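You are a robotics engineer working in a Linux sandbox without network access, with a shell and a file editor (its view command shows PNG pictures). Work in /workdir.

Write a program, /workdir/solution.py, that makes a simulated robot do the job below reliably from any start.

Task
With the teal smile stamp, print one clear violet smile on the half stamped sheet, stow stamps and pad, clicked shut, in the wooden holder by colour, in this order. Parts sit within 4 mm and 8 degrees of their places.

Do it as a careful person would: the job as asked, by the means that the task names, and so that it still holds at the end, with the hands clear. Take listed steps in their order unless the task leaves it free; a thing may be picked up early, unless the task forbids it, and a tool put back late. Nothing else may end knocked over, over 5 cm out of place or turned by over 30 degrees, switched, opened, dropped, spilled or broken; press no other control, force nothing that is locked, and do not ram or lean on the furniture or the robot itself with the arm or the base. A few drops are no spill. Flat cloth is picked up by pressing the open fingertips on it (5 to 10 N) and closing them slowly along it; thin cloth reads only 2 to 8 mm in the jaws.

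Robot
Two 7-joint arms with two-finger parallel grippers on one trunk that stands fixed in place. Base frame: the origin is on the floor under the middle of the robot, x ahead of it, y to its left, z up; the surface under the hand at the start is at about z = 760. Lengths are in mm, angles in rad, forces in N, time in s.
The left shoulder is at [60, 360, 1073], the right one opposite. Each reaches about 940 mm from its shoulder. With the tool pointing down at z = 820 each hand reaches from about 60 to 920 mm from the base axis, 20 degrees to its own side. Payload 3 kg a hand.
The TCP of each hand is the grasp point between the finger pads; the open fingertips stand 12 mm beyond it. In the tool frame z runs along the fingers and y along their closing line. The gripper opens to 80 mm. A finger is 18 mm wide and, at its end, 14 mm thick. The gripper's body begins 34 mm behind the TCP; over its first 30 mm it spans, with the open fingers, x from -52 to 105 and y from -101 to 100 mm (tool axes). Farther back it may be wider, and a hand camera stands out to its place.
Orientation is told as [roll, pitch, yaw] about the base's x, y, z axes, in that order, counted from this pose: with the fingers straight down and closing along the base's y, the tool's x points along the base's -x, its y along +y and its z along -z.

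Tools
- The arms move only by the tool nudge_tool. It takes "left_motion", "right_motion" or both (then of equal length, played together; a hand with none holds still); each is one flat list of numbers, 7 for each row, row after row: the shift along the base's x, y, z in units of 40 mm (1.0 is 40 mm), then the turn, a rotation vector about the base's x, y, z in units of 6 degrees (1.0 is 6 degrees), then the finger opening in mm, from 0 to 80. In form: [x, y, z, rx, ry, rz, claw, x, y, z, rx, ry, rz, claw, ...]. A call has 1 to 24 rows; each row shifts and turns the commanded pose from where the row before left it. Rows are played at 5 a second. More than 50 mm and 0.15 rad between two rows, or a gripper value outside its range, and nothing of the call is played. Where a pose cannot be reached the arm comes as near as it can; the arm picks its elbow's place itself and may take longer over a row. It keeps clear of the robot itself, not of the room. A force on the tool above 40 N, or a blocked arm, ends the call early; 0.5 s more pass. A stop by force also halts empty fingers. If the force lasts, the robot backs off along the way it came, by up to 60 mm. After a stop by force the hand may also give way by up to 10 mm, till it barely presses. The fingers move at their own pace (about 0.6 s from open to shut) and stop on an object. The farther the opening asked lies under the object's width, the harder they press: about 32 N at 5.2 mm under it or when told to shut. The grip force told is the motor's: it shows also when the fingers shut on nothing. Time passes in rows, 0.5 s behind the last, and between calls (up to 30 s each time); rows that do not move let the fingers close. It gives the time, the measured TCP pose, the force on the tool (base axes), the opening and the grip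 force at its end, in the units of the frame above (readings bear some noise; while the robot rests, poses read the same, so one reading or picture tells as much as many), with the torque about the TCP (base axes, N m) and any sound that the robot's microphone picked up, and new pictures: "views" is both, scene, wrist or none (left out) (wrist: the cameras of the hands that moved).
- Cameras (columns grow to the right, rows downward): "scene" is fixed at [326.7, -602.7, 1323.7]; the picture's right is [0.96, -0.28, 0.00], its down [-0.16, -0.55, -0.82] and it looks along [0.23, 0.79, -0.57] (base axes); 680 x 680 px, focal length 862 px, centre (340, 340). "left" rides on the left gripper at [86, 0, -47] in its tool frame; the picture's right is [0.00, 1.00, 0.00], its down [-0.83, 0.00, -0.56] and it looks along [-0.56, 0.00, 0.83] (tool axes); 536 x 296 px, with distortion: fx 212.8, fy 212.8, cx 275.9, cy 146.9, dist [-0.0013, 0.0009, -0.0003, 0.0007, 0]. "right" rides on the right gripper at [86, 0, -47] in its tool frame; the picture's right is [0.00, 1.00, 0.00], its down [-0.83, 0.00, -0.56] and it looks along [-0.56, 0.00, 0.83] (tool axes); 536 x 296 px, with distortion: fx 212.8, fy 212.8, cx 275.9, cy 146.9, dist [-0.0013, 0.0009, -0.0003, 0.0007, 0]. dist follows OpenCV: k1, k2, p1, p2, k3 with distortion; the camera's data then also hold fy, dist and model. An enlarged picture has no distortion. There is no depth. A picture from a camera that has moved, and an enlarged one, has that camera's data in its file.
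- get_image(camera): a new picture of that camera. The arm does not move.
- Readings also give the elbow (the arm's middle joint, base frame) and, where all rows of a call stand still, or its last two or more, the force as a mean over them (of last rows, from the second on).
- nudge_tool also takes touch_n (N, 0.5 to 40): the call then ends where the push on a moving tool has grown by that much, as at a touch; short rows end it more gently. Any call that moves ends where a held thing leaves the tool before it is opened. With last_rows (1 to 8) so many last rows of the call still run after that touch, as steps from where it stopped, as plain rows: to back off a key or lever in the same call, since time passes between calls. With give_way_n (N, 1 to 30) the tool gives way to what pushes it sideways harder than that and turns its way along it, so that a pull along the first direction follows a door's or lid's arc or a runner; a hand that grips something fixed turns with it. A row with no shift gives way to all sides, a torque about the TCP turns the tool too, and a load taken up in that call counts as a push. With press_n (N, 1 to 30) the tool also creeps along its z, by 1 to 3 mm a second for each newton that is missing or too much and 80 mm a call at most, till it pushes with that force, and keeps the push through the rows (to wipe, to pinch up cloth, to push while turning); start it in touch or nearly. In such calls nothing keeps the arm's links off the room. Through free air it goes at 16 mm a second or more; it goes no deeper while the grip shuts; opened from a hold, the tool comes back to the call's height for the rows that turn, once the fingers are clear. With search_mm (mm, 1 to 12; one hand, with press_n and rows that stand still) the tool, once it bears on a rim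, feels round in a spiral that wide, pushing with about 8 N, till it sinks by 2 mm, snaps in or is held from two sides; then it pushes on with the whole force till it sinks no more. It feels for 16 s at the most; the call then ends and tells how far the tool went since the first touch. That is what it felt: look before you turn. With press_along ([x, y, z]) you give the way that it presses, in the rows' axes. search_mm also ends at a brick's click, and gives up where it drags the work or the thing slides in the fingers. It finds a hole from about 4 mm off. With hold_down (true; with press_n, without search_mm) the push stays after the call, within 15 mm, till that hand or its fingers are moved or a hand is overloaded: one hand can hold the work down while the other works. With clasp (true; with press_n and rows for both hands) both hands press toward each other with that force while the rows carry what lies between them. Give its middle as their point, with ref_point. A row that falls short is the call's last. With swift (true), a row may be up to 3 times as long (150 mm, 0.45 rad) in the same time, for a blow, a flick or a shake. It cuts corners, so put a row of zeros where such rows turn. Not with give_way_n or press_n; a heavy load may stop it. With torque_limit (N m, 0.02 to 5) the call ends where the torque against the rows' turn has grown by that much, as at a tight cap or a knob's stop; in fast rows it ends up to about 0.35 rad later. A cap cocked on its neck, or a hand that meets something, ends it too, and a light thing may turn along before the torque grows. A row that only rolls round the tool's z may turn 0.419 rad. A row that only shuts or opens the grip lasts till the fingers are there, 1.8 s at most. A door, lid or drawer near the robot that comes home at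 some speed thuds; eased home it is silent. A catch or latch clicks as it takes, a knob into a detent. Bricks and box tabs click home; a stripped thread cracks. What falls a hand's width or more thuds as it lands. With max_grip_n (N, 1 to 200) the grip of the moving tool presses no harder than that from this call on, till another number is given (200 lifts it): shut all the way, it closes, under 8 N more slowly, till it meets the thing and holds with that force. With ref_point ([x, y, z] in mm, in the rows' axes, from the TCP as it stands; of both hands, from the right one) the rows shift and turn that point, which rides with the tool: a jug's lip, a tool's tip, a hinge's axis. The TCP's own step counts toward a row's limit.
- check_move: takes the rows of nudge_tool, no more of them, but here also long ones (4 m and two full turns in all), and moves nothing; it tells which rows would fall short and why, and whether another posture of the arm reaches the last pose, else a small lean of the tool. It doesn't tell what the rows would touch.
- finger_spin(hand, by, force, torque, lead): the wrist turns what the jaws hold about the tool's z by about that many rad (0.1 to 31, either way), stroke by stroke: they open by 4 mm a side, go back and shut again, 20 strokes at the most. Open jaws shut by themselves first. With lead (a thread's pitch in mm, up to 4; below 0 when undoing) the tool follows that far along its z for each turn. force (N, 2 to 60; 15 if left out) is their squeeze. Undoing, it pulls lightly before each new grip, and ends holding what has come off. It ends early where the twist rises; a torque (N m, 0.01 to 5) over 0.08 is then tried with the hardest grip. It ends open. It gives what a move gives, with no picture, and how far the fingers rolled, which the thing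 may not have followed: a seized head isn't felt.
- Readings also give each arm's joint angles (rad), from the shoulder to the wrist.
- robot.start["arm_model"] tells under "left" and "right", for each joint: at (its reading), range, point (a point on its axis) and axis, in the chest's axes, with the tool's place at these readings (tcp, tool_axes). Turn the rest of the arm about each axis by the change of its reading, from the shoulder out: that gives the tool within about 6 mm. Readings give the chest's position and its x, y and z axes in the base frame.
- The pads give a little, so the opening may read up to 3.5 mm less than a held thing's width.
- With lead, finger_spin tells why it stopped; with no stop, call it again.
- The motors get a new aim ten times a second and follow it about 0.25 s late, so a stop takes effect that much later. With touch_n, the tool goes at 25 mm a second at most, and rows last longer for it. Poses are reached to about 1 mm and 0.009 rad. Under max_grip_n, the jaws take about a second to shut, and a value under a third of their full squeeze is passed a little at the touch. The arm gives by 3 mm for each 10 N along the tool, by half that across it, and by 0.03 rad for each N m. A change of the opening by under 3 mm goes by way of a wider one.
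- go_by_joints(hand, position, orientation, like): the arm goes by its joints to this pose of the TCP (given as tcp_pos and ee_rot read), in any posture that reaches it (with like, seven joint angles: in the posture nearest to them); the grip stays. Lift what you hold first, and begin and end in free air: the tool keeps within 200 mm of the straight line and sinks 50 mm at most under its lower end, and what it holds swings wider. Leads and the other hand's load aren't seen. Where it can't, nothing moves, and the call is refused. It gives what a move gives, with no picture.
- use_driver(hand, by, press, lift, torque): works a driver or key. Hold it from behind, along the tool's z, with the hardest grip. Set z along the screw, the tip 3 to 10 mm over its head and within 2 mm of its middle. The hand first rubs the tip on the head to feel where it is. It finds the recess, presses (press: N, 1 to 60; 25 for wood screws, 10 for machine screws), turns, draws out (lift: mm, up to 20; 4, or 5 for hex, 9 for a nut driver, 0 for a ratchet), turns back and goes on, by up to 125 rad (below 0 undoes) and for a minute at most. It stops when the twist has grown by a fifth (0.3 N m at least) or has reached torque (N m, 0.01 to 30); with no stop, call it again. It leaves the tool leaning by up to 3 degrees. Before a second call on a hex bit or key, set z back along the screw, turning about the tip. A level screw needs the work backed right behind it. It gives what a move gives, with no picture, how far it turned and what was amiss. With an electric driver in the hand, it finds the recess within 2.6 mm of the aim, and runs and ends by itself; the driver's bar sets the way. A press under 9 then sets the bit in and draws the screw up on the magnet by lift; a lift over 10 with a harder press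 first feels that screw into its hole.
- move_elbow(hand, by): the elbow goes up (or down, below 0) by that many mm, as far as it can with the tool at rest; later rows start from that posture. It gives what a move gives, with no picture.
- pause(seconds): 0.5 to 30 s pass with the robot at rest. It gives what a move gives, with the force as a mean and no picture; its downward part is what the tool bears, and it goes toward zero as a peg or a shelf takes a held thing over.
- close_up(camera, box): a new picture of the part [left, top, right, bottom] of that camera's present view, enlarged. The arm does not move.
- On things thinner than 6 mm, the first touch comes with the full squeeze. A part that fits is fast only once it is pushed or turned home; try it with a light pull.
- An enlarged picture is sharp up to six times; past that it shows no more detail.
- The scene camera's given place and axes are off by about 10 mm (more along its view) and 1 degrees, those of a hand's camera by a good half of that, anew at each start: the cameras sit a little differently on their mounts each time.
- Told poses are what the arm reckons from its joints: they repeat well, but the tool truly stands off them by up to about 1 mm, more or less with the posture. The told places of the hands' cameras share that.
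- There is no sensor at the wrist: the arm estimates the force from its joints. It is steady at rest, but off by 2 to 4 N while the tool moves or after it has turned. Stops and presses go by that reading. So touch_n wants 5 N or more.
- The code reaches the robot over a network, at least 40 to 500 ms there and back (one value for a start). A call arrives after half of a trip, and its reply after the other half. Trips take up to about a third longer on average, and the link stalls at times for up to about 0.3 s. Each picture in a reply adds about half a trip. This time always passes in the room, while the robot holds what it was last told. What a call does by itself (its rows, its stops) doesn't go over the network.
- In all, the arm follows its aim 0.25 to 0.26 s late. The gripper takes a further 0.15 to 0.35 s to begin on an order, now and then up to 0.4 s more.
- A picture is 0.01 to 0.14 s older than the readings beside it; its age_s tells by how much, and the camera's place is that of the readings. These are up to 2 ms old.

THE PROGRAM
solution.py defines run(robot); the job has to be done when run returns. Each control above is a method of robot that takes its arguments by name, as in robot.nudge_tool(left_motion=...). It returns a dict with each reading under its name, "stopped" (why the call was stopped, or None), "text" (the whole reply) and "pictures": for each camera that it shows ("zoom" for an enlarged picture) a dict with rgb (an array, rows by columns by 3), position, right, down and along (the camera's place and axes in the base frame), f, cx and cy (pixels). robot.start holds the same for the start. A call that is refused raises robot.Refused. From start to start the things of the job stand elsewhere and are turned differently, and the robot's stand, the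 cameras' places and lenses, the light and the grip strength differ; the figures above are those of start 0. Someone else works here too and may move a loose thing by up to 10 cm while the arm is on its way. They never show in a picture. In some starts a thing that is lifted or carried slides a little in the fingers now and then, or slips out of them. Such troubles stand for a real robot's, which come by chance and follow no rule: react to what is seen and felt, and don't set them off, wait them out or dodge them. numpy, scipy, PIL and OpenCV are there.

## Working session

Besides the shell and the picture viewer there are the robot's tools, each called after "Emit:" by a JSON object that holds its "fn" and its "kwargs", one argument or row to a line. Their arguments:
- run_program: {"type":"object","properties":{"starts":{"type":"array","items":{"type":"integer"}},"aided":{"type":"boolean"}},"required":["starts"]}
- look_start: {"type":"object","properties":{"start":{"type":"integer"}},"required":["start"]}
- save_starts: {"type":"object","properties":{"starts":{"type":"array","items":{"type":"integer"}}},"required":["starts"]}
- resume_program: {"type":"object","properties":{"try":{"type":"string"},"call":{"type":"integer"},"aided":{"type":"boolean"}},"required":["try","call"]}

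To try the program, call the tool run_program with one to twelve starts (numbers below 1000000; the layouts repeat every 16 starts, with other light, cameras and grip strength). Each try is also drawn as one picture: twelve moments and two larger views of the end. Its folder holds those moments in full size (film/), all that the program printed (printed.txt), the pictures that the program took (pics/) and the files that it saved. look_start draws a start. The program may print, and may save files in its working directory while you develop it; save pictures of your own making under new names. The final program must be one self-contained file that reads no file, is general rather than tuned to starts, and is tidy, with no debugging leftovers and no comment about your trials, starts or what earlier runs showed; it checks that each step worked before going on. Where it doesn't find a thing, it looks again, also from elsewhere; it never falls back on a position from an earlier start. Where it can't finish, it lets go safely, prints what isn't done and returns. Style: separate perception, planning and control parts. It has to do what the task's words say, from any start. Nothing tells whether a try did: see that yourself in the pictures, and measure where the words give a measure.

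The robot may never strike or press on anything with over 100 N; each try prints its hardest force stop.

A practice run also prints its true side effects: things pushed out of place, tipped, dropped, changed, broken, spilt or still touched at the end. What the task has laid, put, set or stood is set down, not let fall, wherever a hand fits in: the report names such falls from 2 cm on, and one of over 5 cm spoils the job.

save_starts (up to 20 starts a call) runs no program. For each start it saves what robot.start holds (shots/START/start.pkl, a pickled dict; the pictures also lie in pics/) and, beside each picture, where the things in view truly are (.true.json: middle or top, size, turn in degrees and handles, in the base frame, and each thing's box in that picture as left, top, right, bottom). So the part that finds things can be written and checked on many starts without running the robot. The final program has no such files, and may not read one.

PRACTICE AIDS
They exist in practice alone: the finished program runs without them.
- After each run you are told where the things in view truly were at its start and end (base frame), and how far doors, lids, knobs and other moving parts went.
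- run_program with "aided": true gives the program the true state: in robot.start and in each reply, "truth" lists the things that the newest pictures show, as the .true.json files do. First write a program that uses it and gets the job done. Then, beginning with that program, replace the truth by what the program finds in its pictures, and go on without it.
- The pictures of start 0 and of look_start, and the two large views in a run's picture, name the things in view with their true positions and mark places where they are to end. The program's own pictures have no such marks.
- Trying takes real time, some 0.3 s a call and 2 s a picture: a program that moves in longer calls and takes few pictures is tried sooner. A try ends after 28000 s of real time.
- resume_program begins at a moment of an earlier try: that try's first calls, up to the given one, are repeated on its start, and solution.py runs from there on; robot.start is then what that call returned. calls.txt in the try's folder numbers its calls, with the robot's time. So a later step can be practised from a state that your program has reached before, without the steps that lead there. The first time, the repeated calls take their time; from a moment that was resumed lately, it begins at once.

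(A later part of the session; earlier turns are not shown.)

```bash
cd /workdir; cat src/35_plan.py src/40_control.py
```

```text
# ======================================================================================
# Planning: grips, postures and paths
# ======================================================================================

# A site is where a handled thing is to be picked or put: any of the goals will do, each at its price.
# The hand looks at the target first, comes loaded or empty, and needs room for the opening.
Site = namedtuple("Site", "target goals prices opening loaded")
Visit = namedtuple("Visit", "cost goal hover look joints")
Hand = namedtuple("Hand", "arm body fingers load")

CARRY_HEIGHT = 56.0
NOTHING = np.zeros((0, 3))


def worry(gap, least, ample):
    """A cost that is 0 for an ample gap, 1 for the least allowed and endless below that."""
    return np.where(gap < least, np.inf, np.clip((ample - gap) / (ample - least), 0, 1) ** 2)


def stamp_grips():
    """Poses of a stamp in the tool frame, each with its price: upright is best, leaning reaches farther."""
    grips = []
    for degrees, height, depth in [(0, 29, 2), (-12, 29, 3), (12, 29, 3), (-22, 29, 3), (22, 30, 5), (-32, 29, 4),
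                                   (32, 32, 9), (-40, 31, 9), (-50, 31, 7), (-60, 32, 8)]:
        R = tool_axes(0, np.radians(degrees))
        grips.append((abs(degrees) / 25 + depth / 10, Pose(height * UP - depth * R[:, 2], R).inverse()))
    return grips


def lying_grips(shape):
    """Poses in the tool frame of a stamp that is taken off its side. Only the first grips can stand it up."""
    righting = [(0, np.pi, 21, 12), (2.5, np.pi, 16, 12), (0.5, 0, -48, 12), (3, 0, -43, 12)]
    shifting = [(6 + abs(degrees) / 15 + abs(below_top - 18) / 8, yaw, degrees, below_top)
                for yaw, degrees, below_top in itertools.product((0, np.pi), (0, -18, 18, -36), (18, 8, 28))]
    lying, grips = shape.tipped(LYING), []
    for price, yaw, degrees, below_top in righting + shifting:
        lean = np.radians(degrees)
        R, neck = tool_axes(yaw, lean), lying((shape.height - below_top) * UP)
        depth = (2.2 + 12 * np.cos(lean) + 9 * abs(np.sin(lean)) - neck[2]) / np.cos(lean)
        grips.append((price, Pose(neck - depth * R[:, 2], R).inverse() @ lying))
    return grips


def pushing_grips(stamp):
    """The pose in the tool frame of a stamp that has the shut fingertips on its top, if it stands at this pose."""
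    return [] if stamp.lying else [(0, Pose((STAMP.height + 12.3) * UP, FINGERS_DOWN).inverse())]


def box_grips(fingertips, across=0.0):
    """Poses in the tool frame of a box that is held across its width, with the fingertips at this height."""
    grips = []
    for degrees, along, yaw in itertools.product((0, -12, 12, -24, 24, -36), (0, -20, 20), (0, np.pi)):
        lean = np.radians(degrees)
        tool = Pose([along, across, fingertips + 12 * np.cos(lean) + 9 * abs(np.sin(lean))], tool_axes(yaw, lean))
        grips.append((abs(degrees) / 7 + abs(along) / 8, tool.inverse()))
    return grips


def turned(pose, symmetry):
    """The poses in which a thing with this symmetry fills the same place."""
    return [pose @ Pose.flat(0, 0, 0, yaw) for yaw in np.arange(0, 2 * np.pi - 0.01, symmetry or np.pi / 16)]


def standing_site(thing, spot, opening, tipped):
    """A site for standing a held thing down for a while. A stamp may be let go a little tipped: it rights itself."""
    tips = np.radians([0, -10, 10, -16, 16, -21, 21] if tipped else [0])
    yaws = np.arange(0, 2 * np.pi - 0.01, np.pi / 10)
    goals = [Pose.flat(*spot, yaw) @ thing.shape.tipped(tip) for tip in tips for yaw in yaws]
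    return Site(None, goals, np.repeat(50 * tips ** 2, len(yaws)), opening, True)


class Room:
    """What the arms have to keep clear of."""

    WALL_LEAD = 38.0

    def __init__(self, things):
        self.corner, self.things = None, things

    def others(self, spared=None):
        return [thing for thing in self.things if thing is not spared and thing.pose is not None]

    def wall_gap(self, points):
        x, y, _ = np.moveaxis(self.corner.inverse()(points), -1, 0)
        return np.minimum(corner_distance(np.stack([-self.WALL_LEAD - x, -y], -1)), TABLE_DEPTH + 10 - x)

    def table_gap(self, points, spared=None):
        """Distance from the table and from the things on it, exact up to 30 mm."""
        gap = points[..., 2] - TABLE_TOP
        for thing in self.others(spared):
            near = ((points - thing.pose.p) ** 2).sum(-1) < (thing.shape.radius + 30) ** 2
            gap[near] = np.minimum(gap[near], thing.shape.gap(thing.pose.inverse()(points[near])))
        return gap

    def filled(self, points, spared):
        """Which of these points lie inside the table or inside a thing."""
        inside = [thing.shape.contains(thing.pose.inverse()(points)) for thing in self.others(spared)]
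        return np.any([points[:, 2] < TABLE_TOP, *inside], axis=0)

    def can_rest(self, thing, pose):
        """Whether there is room for a thing at this pose, and something under it."""
        foot = pose(thing.looks.marks[0][1])
        foot[:, 2] = pose(thing.shape.hull)[:, 2].min()
        return self.filled(foot - 2 * UP, thing).mean() > 0.15 and self.filled(foot + 4.5 * UP, thing).mean() < 0.5

    def free_spots(self, thing, near):
        """Places on the bare table that have room for a thing: the roomy ones near these points first."""
        spots = self.corner(grid(np.arange(80, 440, 25), np.arange(-850, -100, 25), [0]))
        gaps = [other.shape.gap(other.pose.inverse()(spots + 4.5 * UP)) for other in self.others(thing)]
        cost = 3 * worry(np.min(gaps, 0) - thing.shape.foot_radius, 8, 50)
        cost += np.linalg.norm((spots[:, None] - near)[..., :2], axis=2).mean(1) / 100
        return spots[np.argsort(cost)[:np.isfinite(cost).sum()]]


class Planner:
    """Chooses arms, grips, postures and paths. While one arm moves, the other is taken to be at rest."""

    SWIVELS = np.array([0, -0.4, 0.4, -0.9, 0.9])
    LOOK_SHIFTS = np.array([(0, 0, 0), (35, 0, 5), (-40, 0, 5), (60, 0, 40), (0, 0, 50), (-80, 0, 20),
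                            (10, 95, 10), (10, -95, 10), (35, 0, 120)], float)
    REGRIP_PRICE = 12.0

    def __init__(self, chains, mounts, room):
        self.chains, self.mounts, self.room = chains, mounts, room
        self.rests = {arm: chain.solve(chain.shoulder + np.array([[230.0, 0, 15]]), FINGERS_DOWN[None], 0)[0][0]
                      for arm, chain in chains.items()}
        self.resting = {arm: chain.spheres(chain.forward(self.rests[arm][None]))[0] for arm, chain in chains.items()}
        self.random = np.random.default_rng(0)
        self.shunned = np.zeros((0, 7))

    def shun(self, joints):
        """From now on, prefer other postures to this one."""
        self.shunned = np.vstack([self.shunned, joints])

    def _dislike(self, q):
        return 2 * np.exp(-((q[:, None] - self.shunned) ** 2).sum(2) / 0.2).sum(1)

    def hand(self, arm, opening, load=NOTHING):
        return Hand(arm, gripper_points(self.mounts[arm]), finger_points(opening), load)

    def tool_cost(self, hand, p, R, spared=None, floor=None):
        """For each tool pose: how near hand and load come to anything, or to a floor that they are to stay above."""
        cost = np.zeros(len(p))
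        for points, least, ample in ((hand.body, 4, 22), (hand.fingers, 1, 12), (hand.load, 6, 18)):
            if len(points):
                placed = points @ R.transpose(0, 2, 1) + p[:, None]
                cost += 3 * worry(self.room.wall_gap(placed).min(1), 6, 40)
                cost += 2 * worry(self.room.table_gap(placed, spared).min(1), least, ample)
                if floor:
                    cost += worry(placed[..., 2].min(1) - floor, 0, 8)
        return cost

    def arm_cost(self, arm, q, posture):
        """For each posture: how near it comes to the joints' ends, to full stretch, to the room and the other arm."""
        chain = self.chains[arm]
        centres, radii = chain.spheres(posture), chain.sphere_radii
        other = next(spheres for name, spheres in self.resting.items() if name != arm)
        apart = np.linalg.norm(centres[:, ::2, None] - other[::2], axis=3).min((1, 2))
        ends = np.minimum(q - chain.range[:, 0], chain.range[:, 1] - q).min(1)
        return (worry(ends, 0.1, 0.45) + 4 * worry(q[:, 3], 0.6, 1.2) + 2 * worry(apart, 140, 230)
                + 4 * worry((self.room.wall_gap(centres) - radii).min(1), 6, 55)
                + worry((centres[..., 2] - radii).min(1) - TABLE_TOP, 42, 75))

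    def blind_view(self, hand):
        """An empty picture of the hand's camera in the tool frame, with what fingers and load cover marked."""
        view = View({"rgb": np.zeros((148, 268, 3)), "f": 110.0, "cx": 134.0, "cy": 74.0}, self.mounts[hand.arm])
        for points in (*np.split(hand.fingers, 2), hand.load):
            if len(points):
                view.hide(points)
        return view

    def _looks(self, hand, hovers, R, thing, target):
        """For each hovering pose, the two best places to look at the target from, and their costs."""
        ahead = np.cross(R[:, :, 1], UP)
        shifts = self.LOOK_SHIFTS @ np.stack([ahead, R[:, :, 1], 0 * ahead + UP], 1)
        every_R = np.repeat(R, shifts.shape[1], 0)
        cost = np.max([self.tool_cost(hand, (hovers[:, None] + part * shifts).reshape(-1, 3), every_R, thing)
                       for part in (0.5, 1)], 0).reshape(shifts.shape[:2])
        cost += np.linalg.norm(self.LOOK_SHIFTS, axis=1) / 300
        looks = hovers[:, None] + shifts
        if target is not None:
            outline = target.pose(target.shape.edges(1000 * UP)[0])
            outline = outline[np.linspace(0, len(outline) - 1, 40).astype(int)]
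            local = (outline - looks.reshape(-1, 1, 3)) @ every_R
            cost += 4 * (1 - self.blind_view(hand).shows(local).mean(1)).reshape(cost.shape)
        best = np.argsort(cost, axis=1)[:, :2]
        return np.take_along_axis(looks, best[..., None], 1), np.take_along_axis(cost, best, 1)

    def visit(self, arm, thing, grip, site):
        """The cheapest way for this arm and grip to look at a site and come down on it, or None."""
        tools = [goal @ grip.inverse() for goal in site.goals]
        p, R = np.array([tool.p for tool in tools]), np.array([tool.R for tool in tools])
        bare, loaded = self.hand(arm, site.opening), self.hand(arm, site.opening, grip(thing.shape.hull))
        cost = site.prices + np.max([self.tool_cost(bare, p + height * UP, R, thing) for height in (0, 15, 35)], 0)
        goals = np.flatnonzero(np.isfinite(cost))
        if not len(goals):
            return None
        p, R, cost = p[goals], R[goals], cost[goals]
        lowest = (R[:, 2] @ np.vstack(loaded[1:]).T).min(1) + p[:, 2]
        hovers = p + np.outer(CARRY_HEIGHT + np.maximum(TABLE_TOP - lowest, 0), UP)
        looks, look_costs = self._looks(loaded if site.loaded else bare, hovers, R, thing, site.target)
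        tool, look, swivel = grid(range(len(p)), range(2), range(len(self.SWIVELS))).astype(int).T
        chain, R = self.chains[arm], R[tool]
        cost = cost[tool] + look_costs[tool, look]
        q, posture, miss = chain.solve(p[tool], R, self.SWIVELS[swivel])
        strain = self.arm_cost(arm, q, posture) + worry(-miss, -0.3, -0.1)
        cost += 0.5 * q[:, 2] ** 2 + 0.2 * q[:, 4] ** 2 + 0.03 * np.abs(q[:, 6])
        for stop in (hovers[tool], looks[tool, look]):
            before = q
            q, posture, miss = chain.follow(q, stop, R, 5)
            leap = np.abs(q - before).max(1)
            strain = np.maximum(strain, self.arm_cost(arm, q, posture) + worry(-miss, -0.3, -0.1) + worry(-leap, -1, -0.6))
        cost += self._dislike(q)
        best = np.argmin(cost + strain)
        if not np.isfinite(cost[best] + strain[best]):
            return None
        return Visit(cost[best] + strain[best], goals[tool[best]], Pose(hovers[tool[best]], R[best]),
                     Pose(looks[tool[best], look[best]], R[best]), q[best])

    def choose_grip(self, thing, grips, sites, busy=None):
        """The arm and grip that serve the sites best in their order, and how many they serve; or None."""
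        best, least = None, np.inf
        for (price, grip), arm in itertools.product(sorted(grips, key=lambda entry: entry[0]), ("right", "left")):
            total, served = price + 0.5 * (arm != busy), 0
            while served < len(sites) and total < least:
                visit = self.visit(arm, thing, grip, sites[served])
                if visit is None:
                    total += self.REGRIP_PRICE * (len(sites) - served) if served else np.inf
                    break
                total, served = total + visit.cost, served + 1
            if total < least:
                best, least = (arm, grip, served), total
        return best

    def viewpoint(self, hand, spot, yaws, lean, distance):
        """Pose and joints for a look at a spot, with the first of these yaws that suits the arm; or None."""
        mount = self.mounts[hand.arm]
        rank, swivel, _ = grid(range(len(yaws)), self.SWIVELS, [0]).T
        R = np.array([tool_axes(yaws[int(k)], lean) for k in rank])
        p = spot - R @ mount([0, 0, distance])
        q, posture, miss = self.chains[hand.arm].solve(p, R, swivel)
        cost = (self.arm_cost(hand.arm, q, posture) + worry(-miss, -0.3, -0.1) + 0.3 * rank + 0.5 * swivel ** 2
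                + 3 * self.tool_cost(hand, p, R, floor=TABLE_TOP + CARRY_HEIGHT) + self._dislike(q))
        best = cost.argmin()
        return (Pose(p[best], R[best]), q[best]) if np.isfinite(cost[best]) else None

    def _route_costs(self, hand, routes):
        """Short routes with ample room are cheap; a load is to stay low and over the table."""
        parts = np.linspace(0, 1, 40 // routes.shape[1] + 8)[1:, None]
        q = (routes[:, :-1, None] + parts * np.diff(routes, axis=1)[:, :, None]).reshape(-1, 7)
        posture = self.chains[hand.arm].forward(q)
        cost = self.arm_cost(hand.arm, q, posture).reshape(len(routes), -1)
        open_still = np.repeat(np.isfinite(cost).all(1), cost.shape[1])
        cost.reshape(-1)[open_still] += self.tool_cost(hand, posture.p[open_still], posture.R[open_still],
                                                       floor=TABLE_TOP + STAMP.height + 4)
        if len(hand.load):
            inward, _, height = self.room.corner.inverse()(posture.p).T
            cost += (np.clip((50 - inward) / 25, 0, 4) + np.clip((height - 120) / 60, 0, 3)).reshape(cost.shape)
        leaving = np.abs(q - routes[0, 0]).max(1).reshape(cost.shape) < 0.04
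        cost[leaving] = np.minimum(cost[leaving], 4)
        length = np.linalg.norm(np.diff(posture.p.reshape(len(routes), -1, 3), axis=1), axis=2).sum(1)
        return cost.max(1) + cost.mean(1) + length / 500 + 0.15 * routes.shape[1]

    def route(self, hand, start, end):
        """The postures to pass, on straight lines of the joints, from start to end; or None."""
        chain = self.chains[hand.arm]
        lifts = np.array([25.0, 60.0, 130.0])

        def lifted(q):
            now = chain.forward(q[None])
            return chain.follow(np.tile(q, (len(lifts), 1)), now.p + np.outer(lifts, UP), now.R)[0]

        def between(count, spread):
            share = np.clip(self.random.random((count, 1)) + self.random.normal(0, 0.25, (count, 7)), 0, 1)
            return start + share * (end - start) + self.random.normal(0, spread, (count, 7))

        def candidates():
            yield np.zeros((1, 0, 7))
            yield np.vstack([lifted(start), lifted((start + end) / 2), lifted(end)])[:, None]
            pairs = np.array(list(itertools.product(lifted(start), lifted(end))))
            yield pairs
            for spread in (0.15, 0.3, 0.3, 0.5, 0.5):
                yield between(60, spread)[:, None]
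                yield np.stack([between(60, spread), between(60, spread)], 1)
                ends = pairs[self.random.integers(len(pairs), size=60)]
                yield np.stack([ends[:, 0], between(60, spread), ends[:, 1]], 1)

        best, least = None, np.inf
        at_ends = self._route_costs(hand, np.array([[start, start], [end, end]])).max()
        for effort, stops in enumerate(candidates()):
            routes = np.concatenate([np.tile(start, (len(stops), 1, 1)), stops, np.tile(end, (len(stops), 1, 1))], 1)
            costs = self._route_costs(hand, routes)
            if costs.min() < least:
                best, least = routes[costs.argmin(), 1:], costs.min()
            if least < min(at_ends, 8) + 1.2 + 0.5 * effort:
                break
        return best


# ======================================================================================
# Control
# ======================================================================================


class Trouble(Exception):
    """A step did not work out."""


class Link:
    """Passes calls to the robot and keeps its newest readings and what it heard."""

    def __init__(self, robot):
        self.robot, self.readings, self.sounds = robot, robot.start, []

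    def call(self, control, **arguments):
        try:
            reply = getattr(self.robot, control)(**arguments)
        except self.robot.Refused as refusal:
            raise Trouble(f"the robot refused {control}: {refusal}") from refusal
        if "left_tcp_pos" in reply:
            self.readings = reply
        if reply.get("heard"):
            self.sounds.append(str(reply["heard"]))
        return reply

    def heard(self, *words):
        return any(word in sound for word in words for sound in self.sounds)


class Arm:
    """One arm with its gripper and camera, and what it holds."""

    ROWS = 24
    GIVE_PER_NEWTON = 0.45

    def __init__(self, link, name):
        start = link.readings
        self.link, self.name = link, name
        self.chain = Chain(start["arm_model"][name], Pose(start["chest position"], np.array(start["chest axes"]).T))
        self.lens = start["pictures"][name]
        self.mount = self.pose.inverse() @ camera_pose(self.lens)
        self.aim, self.opening = self.pose, 80.0
        self.held, self.grip, self.sound_grip, self.held_width = None, None, None, 0.0

    def reading(self, what):
        return np.array(self.link.readings[f"{self.name}_{what}"], float)

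    @property
    def pose(self):
        return Pose(self.reading("tcp_pos"), Rotation.from_euler("xyz", self.reading("ee_rot")).as_matrix() @ FINGERS_DOWN)

    @property
    def joints(self):
        return self.reading("joint angles")

    @property
    def width(self):
        return float(self.reading("width"))

    @property
    def grip_changed(self):
        """Whether the jaws tell that the held thing has moved since it was last seen in them."""
        return self.held is not None and abs(self.width - self.held_width) > 0.7

    @property
    def load(self):
        return self.grip(self.held.shape.hull) if self.held else NOTHING

    def _masked(self, picture, hide_load):
        view = View(picture, self.pose @ self.mount)
        for points in np.split(finger_points(self.width), 2) + ([self.load] if self.held and hide_load else []):
            view.hide(self.pose(points))
        return view

    def picture(self):
        return self._masked(self.link.call("get_image", camera=self.name)["pictures"][self.name], True)

    def _enlarge(self, tool_points):
        size = np.array(self.lens["rgb"].shape[1::-1])
        local = self.mount.inverse()(tool_points)
        pixels = np.clip(local[:, :2] / np.maximum(local[:, 2:], 1) * self.lens["f"] + [self.lens["cx"], self.lens["cy"]], 0, size)
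        half = size * max(*np.ptp(pixels, axis=0) / size, 1 / 6) / 2
        middle = np.clip((pixels.min(0) + pixels.max(0)) / 2, half, size - half)
        box = [int(value) for value in np.r_[middle - half, middle + half]]
        return self.link.call("close_up", camera=self.name, box=box)["pictures"]["zoom"]

    def close_up(self, points, margin, hide_load=True):
        around = (points[:, None] + grid(both_ways(margin), both_ways(margin), [0])).reshape(-1, 3)
        return self._masked(self._enlarge(self.pose.inverse()(around)), hide_load)

    def calibrate(self):
        """Find the camera's true place from the open fingers. Tells whether that worked."""
        pictures = [self._enlarge(grid(both_ways(20), [32 * side, 72 * side], [0])) for side in (-1, 1)]
        mount, support = find_mount(pictures, self.mount, self.width)
        if support > 0.8:
            self.mount = mount
        return support > 0.8

    def _after_move(self, reply, may_touch):
        """Check how a move ended. Tells whether it ended in a touch."""
        short = any("out of reach" in key for key in reply)
        if reply["stopped"] or short:
            self.link.call("pause", seconds=0.6)
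            self.aim = self.pose
        if self.held and self.width < 0.5 * self.held_width:
            thing, self.held = self.held, None
            thing.lose((self.pose @ self.grip).p)
            with suppress(Trouble):
                self.open(12)
            raise Trouble(f"the {thing.name} slipped out of the fingers")
        if short:
            raise Trouble(f"the {self.name} arm fell short of its aim")
        if reply["stopped"] and not may_touch:
            raise Trouble(f"the {self.name} arm was stopped: {reply['stopped']}")
        return bool(reply["stopped"])

    def _play(self, poses, **options):
        """Aim at one pose in each row. Tells whether that ended in a touch."""
        for first in range(0, len(poses), self.ROWS):
            motion = []
            for pose in poses[first:first + self.ROWS]:
                motion += [*(pose.p - self.aim.p) / 40, *np.degrees(turn_between(self.aim.R, pose.R)) / 6, self.opening]
                self.aim = pose
            reply = self.link.call("nudge_tool", **{f"{self.name}_motion": [float(value) for value in motion]}, **options)
            if self._after_move(reply, "touch_n" in options):
                return True
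        return False

    def move(self, goal, step=30.0, rest=1, **options):
        """Move on a straight line, step mm in each row, then stand for some rows. Tells whether it ended in a touch."""
        shift, twist = goal.p - self.aim.p, turn_between(self.aim.R, goal.R)
        count = int(np.ceil(max(np.linalg.norm(shift) / step, np.linalg.norm(twist) / 0.1) - 1e-6))
        poses = [Pose(self.aim.p + part * shift, turn(part * twist) @ self.aim.R) for part in np.linspace(0, 1, count + 1)]
        return self._play(poses[1:] + [goal] * rest, **options)

    def swing(self, joints, pose=None):
        """Move on a straight line of the joints, in parts short enough to keep the tool near its own line."""
        start = self.joints
        parts = max(1, int(np.ceil((np.abs(joints - start) / ([1.0] * 6 + [2.0])).max())))
        for part in range(1, parts + 1):
            q = start + (joints - start) * part / parts
            posture = self.chain.forward(q[None])
            goal = pose if pose is not None and part == parts else Pose(posture.p[0], posture.R[0])
            angles = Rotation.from_matrix(goal.R @ FINGERS_DOWN).as_euler("xyz")
            reply = self.link.call("go_by_joints", hand=self.name, position=goal.p.tolist(),
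                                   orientation=angles.tolist(), like=q.tolist())
            self.aim = goal
            self._after_move(reply, False)

    def home_in(self, goal, heights=(9, 6, 3, 0)):
        """Come down to a pose in free air in steps, each of which makes up for the miss of the one before."""
        shift, twist = np.zeros(3), np.zeros(3)
        for height in heights:
            if self.move(Pose(goal.p + height * UP + shift, turn(twist) @ goal.R), 5, touch_n=12):
                raise Trouble(f"the {self.name} hand met something on its way down")
            if self.grip_changed:
                raise Trouble(f"the {self.held.name} slid in the fingers")
            shift += 0.6 * np.clip(goal.p + height * UP - self.pose.p, -3, 3)
            twist += 0.6 * turn_between(self.pose.R, goal.R)

    def touch_down(self, goal, beyond):
        """Sink to a pose, and a little beyond, until something is felt. Gives the height left above the pose."""
        sideways = 0.5 * (goal.p - self.pose.p) * [1, 1, 0]
        self.move(self.aim.shifted(sideways).raised(goal.p[2] - self.pose.p[2] - beyond), 1, touch_n=6)
        return self.pose.p[2] - goal.p[2]

    @property
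    def _outward(self):
        """A pressing tool creeps this way, away from its shoulder, by a third of what the arm gives."""
        return unit((self.aim.p - self.chain.shoulder) * [1, 1, 0])

    def press(self, force, rows=6):
        """From a touch, press down and ease off again. Gives the tool's pose under the force."""
        way = unit(-UP - self._outward / 3)
        self.move(self.aim, rest=rows, press_n=force, press_along=way.tolist())
        pressed = self.pose
        self.aim = Pose(pressed.p + self.GIVE_PER_NEWTON * force * way, self.aim.R)
        self.move(Pose(pressed.p, self.aim.R), 3, rest=0)
        return pressed

    def dab(self, level, force):
        """From just above a level, give one short and straight push of about this force, and rise again."""
        touching = self.aim.raised(level - self.pose.p[2])
        way, tip = -UP - self._outward / 3, 0.001 * np.cross(UP, self._outward)
        depths = self.GIVE_PER_NEWTON * force * np.array([0, 0.5, 1, 1, 1, 0.4, -0.3])
        self._play([Pose(touching.p + depth * way, turn(depth * tip) @ touching.R) for depth in depths]
                   + [touching.raised(12)])

    def lift(self, height):
        """Rise straight up, gently at first, and take the aim anew in free air."""
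        self.move(self.aim.raised(12), 4, rest=2)
        self.aim = self.pose
        if height > 12:
            self.move(self.aim.raised(height - 12), 20, rest=0)

    def wiggle(self):
        self._play([Pose(self.aim.p, turn(yaw * UP) @ self.aim.R) for yaw in 0.13 * np.array([1, 2, 1, 0, -1, -2, -1, 0] * 2)])

    def open(self, opening):
        self.held, self.opening = None, float(opening)
        self.move(self.aim, rest=3)

    def hold(self, item, grip, sound=True):
        """Take note of what the fingers hold, and how. A sound grip is known well enough to fit the item anywhere."""
        self.held, self.held_width, self.grip, self.sound_grip = item, self.width, grip, grip if sound else None

    def grip_higher(self, height):
        """Loosen the fingers on an item that rests on something, and take hold of it so much higher."""
        item, place = self.held, self.pose @ self.grip
        self.open(self.width + 5)
        self.move(self.aim.raised(height), 2)
        self.opening = 0.0
        self.move(self.aim, rest=3)
        self.hold(item, self.pose.inverse() @ place)

    def grasp(self):
        """Shut the fingers and take what they hold just off its support."""
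        self.opening = 0.0
        self._play([self.aim.raised(height) for height in (0, 0, 0, 3, 3)])
```

```bash
cd /workdir; cat src/15_parts.py src/25_things.py; cat ex/dbg.py ex/drop.py; cat t22.py
```

```text
def rectangle(x, y, middle, spacing=20):
    corners = np.array([(x, y, 0), (-x, y, 0), (-x, -y, 0), (x, -y, 0), (x, y, 0)]) + middle
    return Lines(zip(corners, corners[1:]), spacing)


def stamp_body(lift=0.0):
    radii = [9.5, 9.5, 10.3, 12.7, 12.82, 12.85, 12.47, 11.91, 11.24, 10.32, 9.47, 8.63, 7.77, 6.7]
    heights = np.array([0, 2, 2.1, 5, 6.5, 8, 9.5, 11, 13, 16, 20, 25, 32, 39.8]) + lift
    top = heights[-1]
    return Round(list(zip(radii, heights)), [(5.45, top), (5.45, top - 1.8), (0, top - 1.8)],
                 rims=[(6.7, top), (5.45, top)])


def cover_body():
    return Round([(12.75, 0), (12.75, 5.6)], [(11.3, 5.6), (11.3, 1.7), (0, 1.7)], rims=[(12.75, 5.6), (11.3, 5.6)])


def lid_blocks(y=0.0, z=0.0):
    tabs = [Block((47 * end, 49.5 * end), (y - 28.2, y + 23.6), (z, z + 9.7)) for end in (-1, 1)]
    return [Block(both_ways(47.15), (y - 29.65, y + 29.65), (z + 4, z + 11.25)), *tabs]


def lid_label(y=0.0, z=0.0):
    return rectangle(47.15, 29.65, [0, y, z + 11.25], 2.5)


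def pad_blocks():
    y = LID_SEAT.p[1]
    return [Block(both_ways(47.45), both_ways(31.85), (0, 6.15), 1),
            Block(both_ways(44.9), (y - 27.4, y + 27.4), (3, 9.45), 1),
            Block(both_ways(43.2), (y - 25.3, y + 25.3), (5, FELT_TOP))]


def holder_solids():
    solids = [Block(both_ways(75), both_ways(70), (0, BOARD_TOP))]
    for ring in RINGS.values():
        solids.append(Round([(19.2, BOARD_TOP), (19.2, 27.6)], [(14.05, 27.6), (14.05, BOARD_TOP)],
                            ring.p[:2], rims=[(14.05, 27.6)]))
    x = FRAME.p[0]
    for side in (-1, 1):
        solids.append(Block((x + 33.6 * side, x + 38.6 * side), both_ways(55.7), (BOARD_TOP, 25.3)))
        solids += [Block((x + 38.4 * side, x + 16.2 * side), (50.7 * end, 55.7 * end), (BOARD_TOP, 25.3))
                   for end in (-1, 1)]
    return solids


def finger_lines(opening):
    """The edges of the open fingers that a hand's camera sees, in the tool frame."""
    one = np.array([((8.74, 1, -4.88), (8.74, 7, -4.88)), ((-8.76, 1, -4.8), (-8.76, 7, -4.8)),
                    ((3, -0.1, -4.66), (7.5, -0.1, -4.66)), ((-3, -0.03, -4.56), (-7.5, -0.03, -4.56)),
                    ((8.4, 9.41, -4), (8.4, 9.41, 8)), ((8.4, 14.29, -4), (8.4, 14.24, 8)),
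                    ((8.9, 16, -6.1), (8.9, 21.76, -15.1)), ((9, 8.22, -6), (9, 13.9, -15)),
                    ((-9.6, 8.67, -6.1), (-9.7, 11.5, -11.17)), ((7.4, 1, 11.45), (7.4, 8, 11.45))])
    one = one + [0, opening / 2, 0]
    return Lines(np.vstack([one + [0.16, 0.1, 0.1], one * [1, -1, 1] + [-0.22, 0.1, 0.1]]), 0.7)


TABLE_TOP, TABLE_DEPTH = 760.0, 540.0
COLOURS = ("teal", "pink", "cream")
BOARD_TOP, FELT_TOP, COVER_FLOOR = 19.8, 11.4, 2.0
RINGS = {colour: Pose([46.3, y, BOARD_TOP]) for colour, y in zip(COLOURS, (-45.75, 0, 45.75))}
FRAME = Pose.flat(-33.9, 0, BOARD_TOP, -np.pi / 2)
LID_SEAT = Pose([0, 2.3, 4.0])
FELT_MIDDLE = np.array([0, LID_SEAT.p[1], FELT_TOP])
LYING = np.radians(101)

STAMP, COVER = Shape(stamp_body()), Shape(cover_body())
SHUT_STAMP = Shape(cover_body(), stamp_body(COVER_FLOOR))
LID, PAD = Shape(*lid_blocks(), outline_only=True, label=lid_label()), Shape(*pad_blocks(), outline_only=True)
SHUT_PAD = Shape(pad_blocks()[0], *lid_blocks(*LID_SEAT.p[1:]), outline_only=True, label=lid_label(*LID_SEAT.p[1:]))
HOLDER = Shape(*holder_solids())
SHEET = Shape(Block(both_ways(148.5), both_ways(105), (-0.1, 0.1)))
TABLE_CORNER = Lines([((0, 0, 0), (0, -450, 0)), ((0, 0, 0), (350, 0, 0))], 4)


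# ======================================================================================
# Perception: the things of the job and the search for them
# ======================================================================================

# marks: (paint, points) that show this paint; border: points beside the thing that do not show the first paint;
# symmetry: the turn about the upright after which it looks nearly the same, 0 for a round thing;
# cue: two sets of points that look alike only when the thing is taken the right way round.
Looks = namedtuple("Looks", "shape marks border symmetry cue", defaults=[None])

SURE, LIKELY, PLAUSIBLE = 0.8, 0.64, 0.5


def stamp_looks(colour, shape):
    body = np.vstack([circle(9, 10), circle(3, 22, 3), circle(3, 32, 3)])
    return Looks(shape, [(colour, body)], circle(19, 10), 0)


def cover_looks(colour):
    return Looks(COVER, [(colour, circle(9.5, 4))], circle(18, 4), 0)


def box_looks(shape, paint, x, y, middle, cue=None):
    return Looks(shape, [(paint, rectangle(x - 5, y - 5, middle).points)], rectangle(x + 5, y + 5, middle).points, np.pi, cue)


LID_LOOKS = box_looks(LID, "white", 47, 29, 11 * UP,
                      [grid(both_ways(49.5), [y - 1, y, y + 1], [1.2, 2.4]) for y in (-26, -20)])
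PAD_LOOKS = box_looks(PAD, "violet", 48, 32, 7 * UP,
                      [grid(np.linspace(-38, 38, 30), [y - 0.7, y, y + 0.7], [FELT_TOP]) for y in (25.2, 20.5)])
SHUT_PAD_LOOKS = box_looks(SHUT_PAD, "white", 47, 29, LID_SEAT(11 * UP))
SHEET_LOOKS = Looks(SHEET, [("paper", rectangle(141, 98, 0, 50).points)], rectangle(156, 112, 0, 50).points, np.pi)
HOLDER_LOOKS = Looks(HOLDER, [("violet", FRAME(grid(np.linspace(-52, 52, 7), both_ways(36), [4])))]
                     + [(colour, ring(circle(16.6, 6))) for colour, ring in RINGS.items()],
                     FRAME(rectangle(36, 20, 4 * UP).points), 2 * np.pi)


class Thing:
    """A thing of the job: how it looks and where it was last seen. Riders are things that sit on it."""

    def __init__(self, name, looks, pose=None):
        self.name, self.looks, self.shape = name, looks, looks.shape
        self.pose, self.lost_at, self.riders = pose, None, {}

    def put(self, pose):
        self.pose, self.lost_at = pose, None
        for rider, offset in self.riders.items():
            rider.put(pose @ offset)

    def lose(self, place):
        self.pose, self.lost_at = None, np.array([*place[:2], TABLE_TOP])

    @property
    def fallen(self):
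        """Whether it is small enough to fall, and is either lost or not flat on the table."""
        flat = self.pose is not None and self.pose.tilt < 0.02 and self.pose.p[2] < TABLE_TOP + 1
        return self.shape.foot_radius < 70 and not flat and (self.pose is not None or self.lost_at is not None)

    def rests(self):
        """How it may rest, against the table's top: once fallen, it may lie on its side or on something else."""
        if not self.fallen:
            return [Pose()]
        ways = [Pose(), self.shape.tipped(LYING)] if self.shape.height > 2 * self.shape.foot_radius else [Pose()]
        return [way.raised(level) for level in (0, FELT_TOP, BOARD_TOP, BOARD_TOP + 6.5) for way in ways]


def level_grid(frame, xs, ys):
    return frame(grid(xs, ys, [0])).reshape(len(xs), len(ys), 3)


def find_corner(view):
    """The table's front corner at the wall (x runs into the table, y into the wall), or None."""
    cells = level_grid(Pose([0, 0, TABLE_TOP]), np.arange(200, 900, 3), np.arange(-700, 900, 3))
    tone = view.sample(view.paint("wood") * view.tones[..., 1], view.project(cells)) * view.shows(cells)
    if (tone > 0.5).sum() < 500:
        return None
    wood = tone > 0.5 * np.median(tone[tone > 0.5])
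    wood = cv2.morphologyEx(wood.astype(np.uint8), cv2.MORPH_OPEN, np.ones((7, 7), np.uint8))
    count, labels, stats, _ = cv2.connectedComponentsWithStats(wood)
    if count < 2:
        return None
    top = cells[labels == 1 + stats[1:, cv2.CC_STAT_AREA].argmax()]
    guesses = []
    for yaw in np.radians(np.arange(-25, 25.1, 0.5)):
        frame = Pose.flat(0, 0, TABLE_TOP, yaw)
        x, y, _ = frame.inverse()(top).T
        front, end = np.percentile(x, 0.3), np.percentile(y, 99.8)
        guesses.append(((x < front + 6).sum() + (y > end - 6).sum(), frame @ Pose([front, end, 0])))
    guess = max(guesses, key=lambda entry: entry[0])[1]
    fit = fit_shape([view], TABLE_CORNER, guess, [9, 9, 0.01, 1e-4, 1e-4, 0.03], (6, 4, 2))
    beyond = (grid([-20], np.arange(-400, 0, 20), [0]), grid(np.arange(0, 400, 20), [20], [0]))
    both_edges = all(view.shows(fit.pose(points)).mean() > 0.35 for points in beyond)
    return fit.pose if both_edges and fit.support > 0.62 else None


def colour_match(view, looks, pose):
    """From 0 to 1: how well the picture shows the thing's colours where they belong at this pose."""
    shares = []
    for paint, points in looks.marks:
        points = pose(points)[view.shows(pose(points))]
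        if len(points):
            shares.append(view.sample(view.paint(paint), view.project(points)).mean())
    return np.mean(shares) if shares else 0.0


def poses_by_colour(view, looks, corner, rest):
    """The poses on the table, best first, at which the picture shows the thing's colours."""
    cell, rim = 3.0, 66
    xs, ys = np.arange(0, TABLE_DEPTH, cell), np.arange(-900, 0, cell)
    maps, weight = {}, 1 if looks.symmetry else view.standing_out

    def share(paint, points):
        total = np.zeros((len(xs), len(ys)), np.float32)
        for i, j, k in np.round(points / cell).astype(int):
            if (paint, k) not in maps:
                cells = level_grid(corner.raised(k * cell), xs, ys)
                match = view.sample(weight * view.paint(paint), view.project(cells))
                maps[paint, k] = np.pad(match * view.shows(cells), rim)
            total += maps[paint, k][rim + i:rim + i + len(xs), rim + j:rim + j + len(ys)]
        return total / len(points)

    period = 2 * np.pi if rest.tilt > 0.1 else looks.symmetry
    turns = [Pose.flat(0, 0, 0, yaw) @ rest for yaw in np.arange(0, max(period, 0.01), 7 / looks.shape.radius)]
    scores = np.array([np.mean([share(paint, pose(points)) for paint, points in looks.marks], 0)
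                       - 0.7 * share(looks.marks[0][0], pose(looks.border)) for pose in turns])
    scores = np.array([cv2.blur(score, (3, 3)) for score in scores])
    best, poses = scores.max(0), []
    while len(poses) < 6 and best.max() > 0.15:
        i, j = np.unravel_index(best.argmax(), best.shape)
        poses.append(corner @ turns[scores[:, i, j].argmax()].shifted([xs[i], ys[j], 0]))
        cv2.circle(best, (int(j), int(i)), int(max(20, 0.5 * looks.shape.radius) / cell), 0, -1)
    return poses


def poses_by_outline(view, looks, corner, rest):
    """The poses on the table, best first, at which the picture shows the outline of a small round thing."""
    tiles = corner(grid(np.arange(20, TABLE_DEPTH, 44), np.arange(-880, 0, 44), [0]))
    yaws = np.arange(0, 2 * np.pi, 0.63) if rest.tilt > 0.1 else [0]
    poses = [Pose.flat(*tile, yaw) @ rest for tile in tiles[view.shows(tiles)] for yaw in yaws]
    return [pose for score, pose in slide_to_edges(view, looks.shape, poses, 24) if score > 0.22]


def promise(view, looks, pose):
    """A rough score for ranking the guesses from a wide picture."""
    return best_shift(view, looks.shape, pose, 6)[1] + colour_match(view, looks, pose)


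def right_way_round(view, looks, pose):
    """The pose, or the pose turned by half a turn where the picture clearly shows the thing that way round."""
    if looks.cue is None:
        return pose
    ways = [pose, pose @ Pose.flat(0, 0, 0, np.pi)]
    unlike = []
    for way in ways:
        shown = view.shows(way(looks.cue[0])) & view.shows(way(looks.cue[1]))
        if shown.mean() < 0.3:
            return pose
        first, second = (np.log(view.sample(view.tones, view.project(way(points[shown])))[0] + 0.05).mean(0)
                         for points in looks.cue)
        change = first - second
        unlike.append(np.ptp(change) + 0.3 * abs(change.mean()))
    return ways[int(unlike[0] > 1.6 * unlike[1] + 0.04)]


def fit_askew(view, shape, level):
    """The pose of a thing that may rest on something else: that of the level fit, unless another fits far better."""
    starts = [level.pose.turned_about(level.pose(shape.middle), tip).raised(height)
              for tip in circle(0.15, 0, 4) for height in (-3, 5)]
    fits = [fit_shape([view], shape, start, [8, 8, 5, 0.15, 0.15, 0.15], (7, 5, 3, 2, 1.2, 0.7, 0.4)) for start in starts]
    best = max(fits, key=lambda fit: fit.support)
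    heights = best.pose(shape.hull)[:, 2]
    differs = np.abs(heights - level.pose(shape.hull)[:, 2]).max() > 4
    fits_well = best.support > level.support + 0.15 and backing(view, shape, best.pose) > SURE
    return best.pose if differs and fits_well and -4 < heights.min() - TABLE_TOP < 30 else level.pose


def recognise(view, looks, guess, fallen):
    """The pose near the guess that fits a close-up best, and from 0 to 1 how well. A fallen thing may lie askew."""
    shape = looks.shape
    swing = 3.0 / shape.radius if looks.symmetry or guess.lying else 0.0
    yaws = np.arange(0, 2 * np.pi, 0.14) if guess.lying else np.unique(swing * np.linspace(-3, 3, 13))
    if fallen and looks.symmetry == np.pi:
        yaws = np.r_[yaws, yaws + np.pi]
    guesses = [guess.turned_about(guess(shape.middle), yaw * UP) for yaw in yaws]
    start = slide_to_edges(view, shape, guesses, 12 if guess.lying else 7)[0][1]
    fit = fit_shape([view], shape, start, [6, 6, 0.01, 1e-4, 1e-4, swing + 1e-6])
    pose = fit_askew(view, shape, fit) if fallen and swing and fit.support < SURE else fit.pose
    if colour_match(view, looks, pose) < 0.5:
        return pose, 0.0
    return right_way_round(view, looks, pose), backing(view, shape, pose)


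def fit_in_hand(view, shape, grip, down, doubt):
    """How a held thing sits in the fingers, from a close-up in the tool frame; None if that is not to be made out."""
    kept = fit_shape([view], shape, grip, [0.3, 0.05, 0.3, 1e-4, 1e-4, 1e-4], (1.0, 0.6, 0.4))
    if not doubt and backing(view, shape, kept.pose) > 0.7 and shape.displacement(grip, kept.pose) < 1.5:
        return grip
    slides = [grip.turned_about([0, 0, 8], [0, pitch, 0]).shifted(depth * down + [aside, 0, 0])
              for depth, aside, pitch in grid(np.arange(-2, 19, 2), [-2, 0, 2], np.linspace(-0.6, 0.6, 13))]
    slides.sort(key=lambda slide: -best_shift(view, shape, slide, 1.2)[1])
    fits = [fit_shape([view], shape, slide, [1, 0.1, 1, 0.005, 0.03, 0.002], (2, 1.2, 0.7, 0.4)) for slide in slides[:8]]
    best = max(fits, key=lambda fit: fit.support - 0.003 * shape.displacement(grip, fit.pose))
    if best.support < kept.support + 0.12 or shape.displacement(grip, best.pose) < 1.5:
        return grip if backing(view, shape, kept.pose) > PLAUSIBLE else None
    return best.pose if backing(view, shape, best.pose) > LIKELY else None


def ink_map(view, frame, xs, ys):
    """On a grid in this frame: how much bluer than the paper around it each cell is, and whether it is in view."""
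    cells = level_grid(frame, xs, ys)
    tones = np.log(view.sample(view.tones, view.project(cells)) + 0.05)
    shown = view.shows(cells)
    blueness = np.where(shown, np.maximum(tones[..., 2] - tones[..., 1], -0.1), 9).astype(np.float32)
    size = int(24 / (xs[1] - xs[0])) | 1
    paper = cv2.morphologyEx(cv2.medianBlur(blueness, 5), cv2.MORPH_OPEN, np.ones((size, size), np.uint8))
    return np.where(shown, blueness - paper, 0), shown


def blank_spots(view, sheet):
    """Places on the sheet, in its own frame and best first, that lie well away from ink and from its edges."""
    xs, ys = np.arange(-144, 145.0), np.arange(-100, 101.0)
    ink, shown = ink_map(view, sheet, xs, ys)
    blank = np.pad((shown & (cv2.blur(ink, (3, 3)) < 0.06)).astype(np.uint8), 1)
    room = cv2.distanceTransform(blank, cv2.DIST_L2, 5)[1:-1, 1:-1]
    merit = np.where(room > 20, cv2.GaussianBlur(room, (0, 0), 25), 0)[::8, ::8].ravel()
    order = np.argsort(-merit)
    return grid(xs[::8], ys[::8], [0])[order[merit[order] > 0]]


def is_blank(view, spot):
    """Whether what the picture shows around this spot is paper without ink."""
    steps = np.arange(-22, 22.1, 0.5)
    ink, shown = ink_map(view, Pose(spot), steps, steps)
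    paper = view.sample(view.paint("paper"), view.project(level_grid(Pose(spot), steps, steps)))
    return shown.any() and paper[shown].mean() > 0.6 and (ink[shown] > 0.12).mean() < 0.08


def inked_share(view, spot):
    """The greatest share of a stamp's foot near this spot that shows ink, or None if the spot is not in view."""
    steps = np.arange(-32, 32.1, 0.4)
    ink, shown = ink_map(view, Pose(spot), steps, steps)
    distance = np.hypot(steps[:, None], steps)
    foot = distance < 11
    shares = cv2.filter2D((ink > 0.1).astype(np.float32), -1, foot / foot.sum(), borderType=cv2.BORDER_CONSTANT)
    return shares[distance < 20].max() if shown[foot].mean() > 0.9 else None


# ---- development hooks
import pickle,builtins,time,traceback,sys
_SHORT={'teal smile stamp':'teal stamp','pink wink stamp':'pink stamp','cream heart stamp':'cream stamp','cover of the teal stamp':'teal cover','cover of the pink stamp':'pink cover','cover of the cream stamp':'cream cover','violet ink pad':'pad','lid of the violet ink pad':'lid','wooden stamp holder':'holder','half stamped sheet':'sheet'}
_T={}; _F=[]; _O=[]; _S={'t':0}
def print(*a): _O.append(f"{_S['t']:.0f} "+' '.join(str(x) for x in a).replace('-0.0,','0,').replace('.0,',',').replace('.0]',']').replace(', ',','))
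def _sh(p): return np.round(p.p,1).tolist(),np.round(Rotation.from_matrix(p.R).as_euler('xyz',degrees=True),1).tolist()
def _hook(owner,name,after):
    old=getattr(owner,name) if owner else globals()[name]
    def new(*a,**k):
        r=old(*a,**k); after(r,*a,**k); return r
    setattr(owner,name,new) if owner else globals().__setitem__(name,new)
def _call(r,s,control,**k):
    _S['t']=r.get('t',_S['t'])
    for t in r.get('truth') or []: _T[_SHORT.get(t['name'],t['name'])]=t
    if r.get('heard'): print('   heard',r['heard'])
    if r.get('stopped') and 'as was asked' not in r['stopped']: print('!! STOP',control,r['stopped'][:200])
_hook(Link,'call',_call)
def _tr(n): t=_T.get(n); return (t['centre'],t.get('yaw'),t.get('tilt')) if t else ''
def _keep(tag,v,name=None,pose=None,shape=None):
    _F.append(dict(tag=f"{_S['t']:.0f} {tag}",rgb=v.rgb,f=v.f,c=v.centre,cam=(v.pose.p,v.pose.R),free=np.packbits(v.free),name=name,pose=pose and (pose.p,pose.R),shape=next((k for k,x in globals().items() if x is shape and k.isupper()),None),truth=dict(_T)))
def _ex(r,s,thing,guess,*a,**k):
    p,sc,v=r; _keep(('' if sc>.5 else 'NO ')+thing.name,v,thing.name,p,thing.shape); _F[-1].update(guess=(guess.p,guess.R))
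    print('   #%d'%(len(_F)-1),'see' if sc>.5 else 'NOT',thing.name,*_sh(p),'d %.1f sc %.2f col %.2f'%(np.linalg.norm(p.p-guess.p),sc,colour_match(v,thing.looks,p)),_tr(thing.name))
_hook(Worker,'examine',_ex)
_hook(None,'is_blank',lambda r,v,spot: (_keep('blank',v),print('   blank',r)))
_hook(Worker,'_aside_visit',lambda r,s,o: print('aside',s.arm.held.name,*_sh(r[0].goals[r[1].goal])))
_hook(Worker,'release',lambda r,s,o: print('   released'))
_hook(Arm,'picture',lambda r,s: _keep('wide',r))
_hook(None,'inked_share',lambda r,v,spot: (_keep('smile',v),print('inked',r and round(float(r),2))))
_hook(None,'find_mount',lambda r,*a: print('   mount',*_sh(r[0]),'%.2f'%r[1]))
_hook(None,'find_corner',lambda r,*a: print('   corner',r and _sh(r)))
_hook(Planner,'choose_grip',lambda r,s,t,*a,**k: print('   grip',t.name,r and (r[0],int(round(np.degrees(np.arcsin(-r[1].inverse().R[2,0])))),np.round(r[1].inverse().p).tolist(),r[2])))
_hook(Arm,'touch_down',lambda r,s,goal,*a,**k: print('   touch',np.round(s.pose.p-goal.p,1).tolist(),'w',s.width,_tr(s.held.name) if s.held else ''))
_hook(Arm,'press',lambda r,s,f,*a,**k: print('   press',f,np.round(r.p,1).tolist(),_tr(s.held.name) if s.held else ''))
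def _ih(r,v,shape,g,down,doubt):
    n=r or g; _keep('held',v,'held',n,shape); _F[-1].update(before=(g.p,g.R),down=down)
    if r is not g or doubt: print('SLID #%d'%(len(_F)-1),doubt,r and (np.round(n.p-g.p,1).tolist(),np.round(np.degrees(turn_between(g.R,n.R))).tolist()))
_hook(None,'fit_in_hand',_ih)
_run=run
def run(robot):
    t0=time.process_time()
    try: _run(robot)
    except Exception: print('!! CRASH',traceback.format_exc())
    print('cpu %.0f'%(time.process_time()-t0))
    open('out.txt','w').write('\n'.join(_O)+'\n'); pickle.dump(_F,open('fits.pkl','wb'))
    builtins.print(' | '.join(l[:150] for l in _O if not l.split(' ',1)[1].startswith(('  ','done')))[-900:])

_rng=np.random.default_rng(); _dropped=set()
def _maybe(W,p):
    a=W.arm
    if a.held and a.sound_grip is not None and id(a.held) not in _dropped and _rng.random()<p:
        _dropped.add(id(a.held)); name=a.held.name; d=_rng.normal(0,.15,2); r=a.aim.R[:,1]*_rng.uniform(-1,1); w=min(a.width+12,80)
        row=lambda s,o,z=0:[float(x) for x in (*(d*s),z,*(r*s),o)]
        a.link.call('nudge_tool',**{a.name+'_motion':row(1,0,.1)+row(1,w)+row(1,w)+row(0,w)*2+row(-1,w)*2+row(-1,w,-.1)+row(0,0)*3})
        a.link.call('get_image',camera='scene'); print('DROP',name,_tr(name)); a._after_move({'stopped':None},False)
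_hook(Worker,'travel',lambda r,s,*a: _maybe(s,.3))
_hook(Worker,'pick',lambda r,s,*a: _maybe(s,.2))
from t7 import *
rng=np.random.default_rng(1); C=Counter()
for s in range(int(sys.argv[1]),16,2):
    J=world(s); W=J.worker; P=W.planner; out=[]
    n=rng.integers(3)
    for k in J.kits[:n]: stowed(J,k)
    k=J.kits[n]; t=k.top; ends=[t.pose.p,k.bottom.pose.p,J.holder.pose.p]+([J.pad.pose.p,J.spots[0]] if n==0 else [])
    while len(out)<8:
        a,b=rng.choice(len(ends),2,replace=False); u=rng.random(); p=ends[a]*u+ends[b]*(1-u)+np.r_[rng.normal(0,20,2),0]; yaw=rng.uniform(-np.pi,np.pi)
        pose=Pose.flat(*p,yaw)@t.shape.tipped(LYING)
        if W.room.table_gap(pose(t.shape.hull)+[0,0,.1],t).min()<0: continue
        t.put(pose); t0=time.time(); r=P.choose_grip(t,t.grips_at(pose),[t.pick_site()],'right'); res='NOGRIP'
        if r:
            W.arm=W.arms[r[0]]; v=P.visit(r[0],t,r[1],t.pick_site()); W.link.readings=dict(W.link.readings,**{r[0]+'_tcp_pos':v.hover.p}); W.arm.held,W.arm.grip,W.arm.sound_grip=t,r[1],None; t.pose=None
            L=lambda v:int(round(np.degrees(np.arcsin(-v.hover.R[2,0]))))
            try: site,v2=W._aside_visit(None); res=f'ok {r[0][0]}{L(v)}>{L(v2)} tip{np.degrees(site.goals[v2.goal].tilt):.0f} c{v.cost:.0f},{v2.cost:.0f}'
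            except Trouble: res=f'NOSTAND {r[0][0]}{L(v)}'
        C[res.split()[0]]+=1; out.append(f'{p[0]:.0f},{p[1]:.0f},{np.degrees(yaw):.0f} {res}')
    print(s,' | '.join(out),flush=True)
print(C)
```

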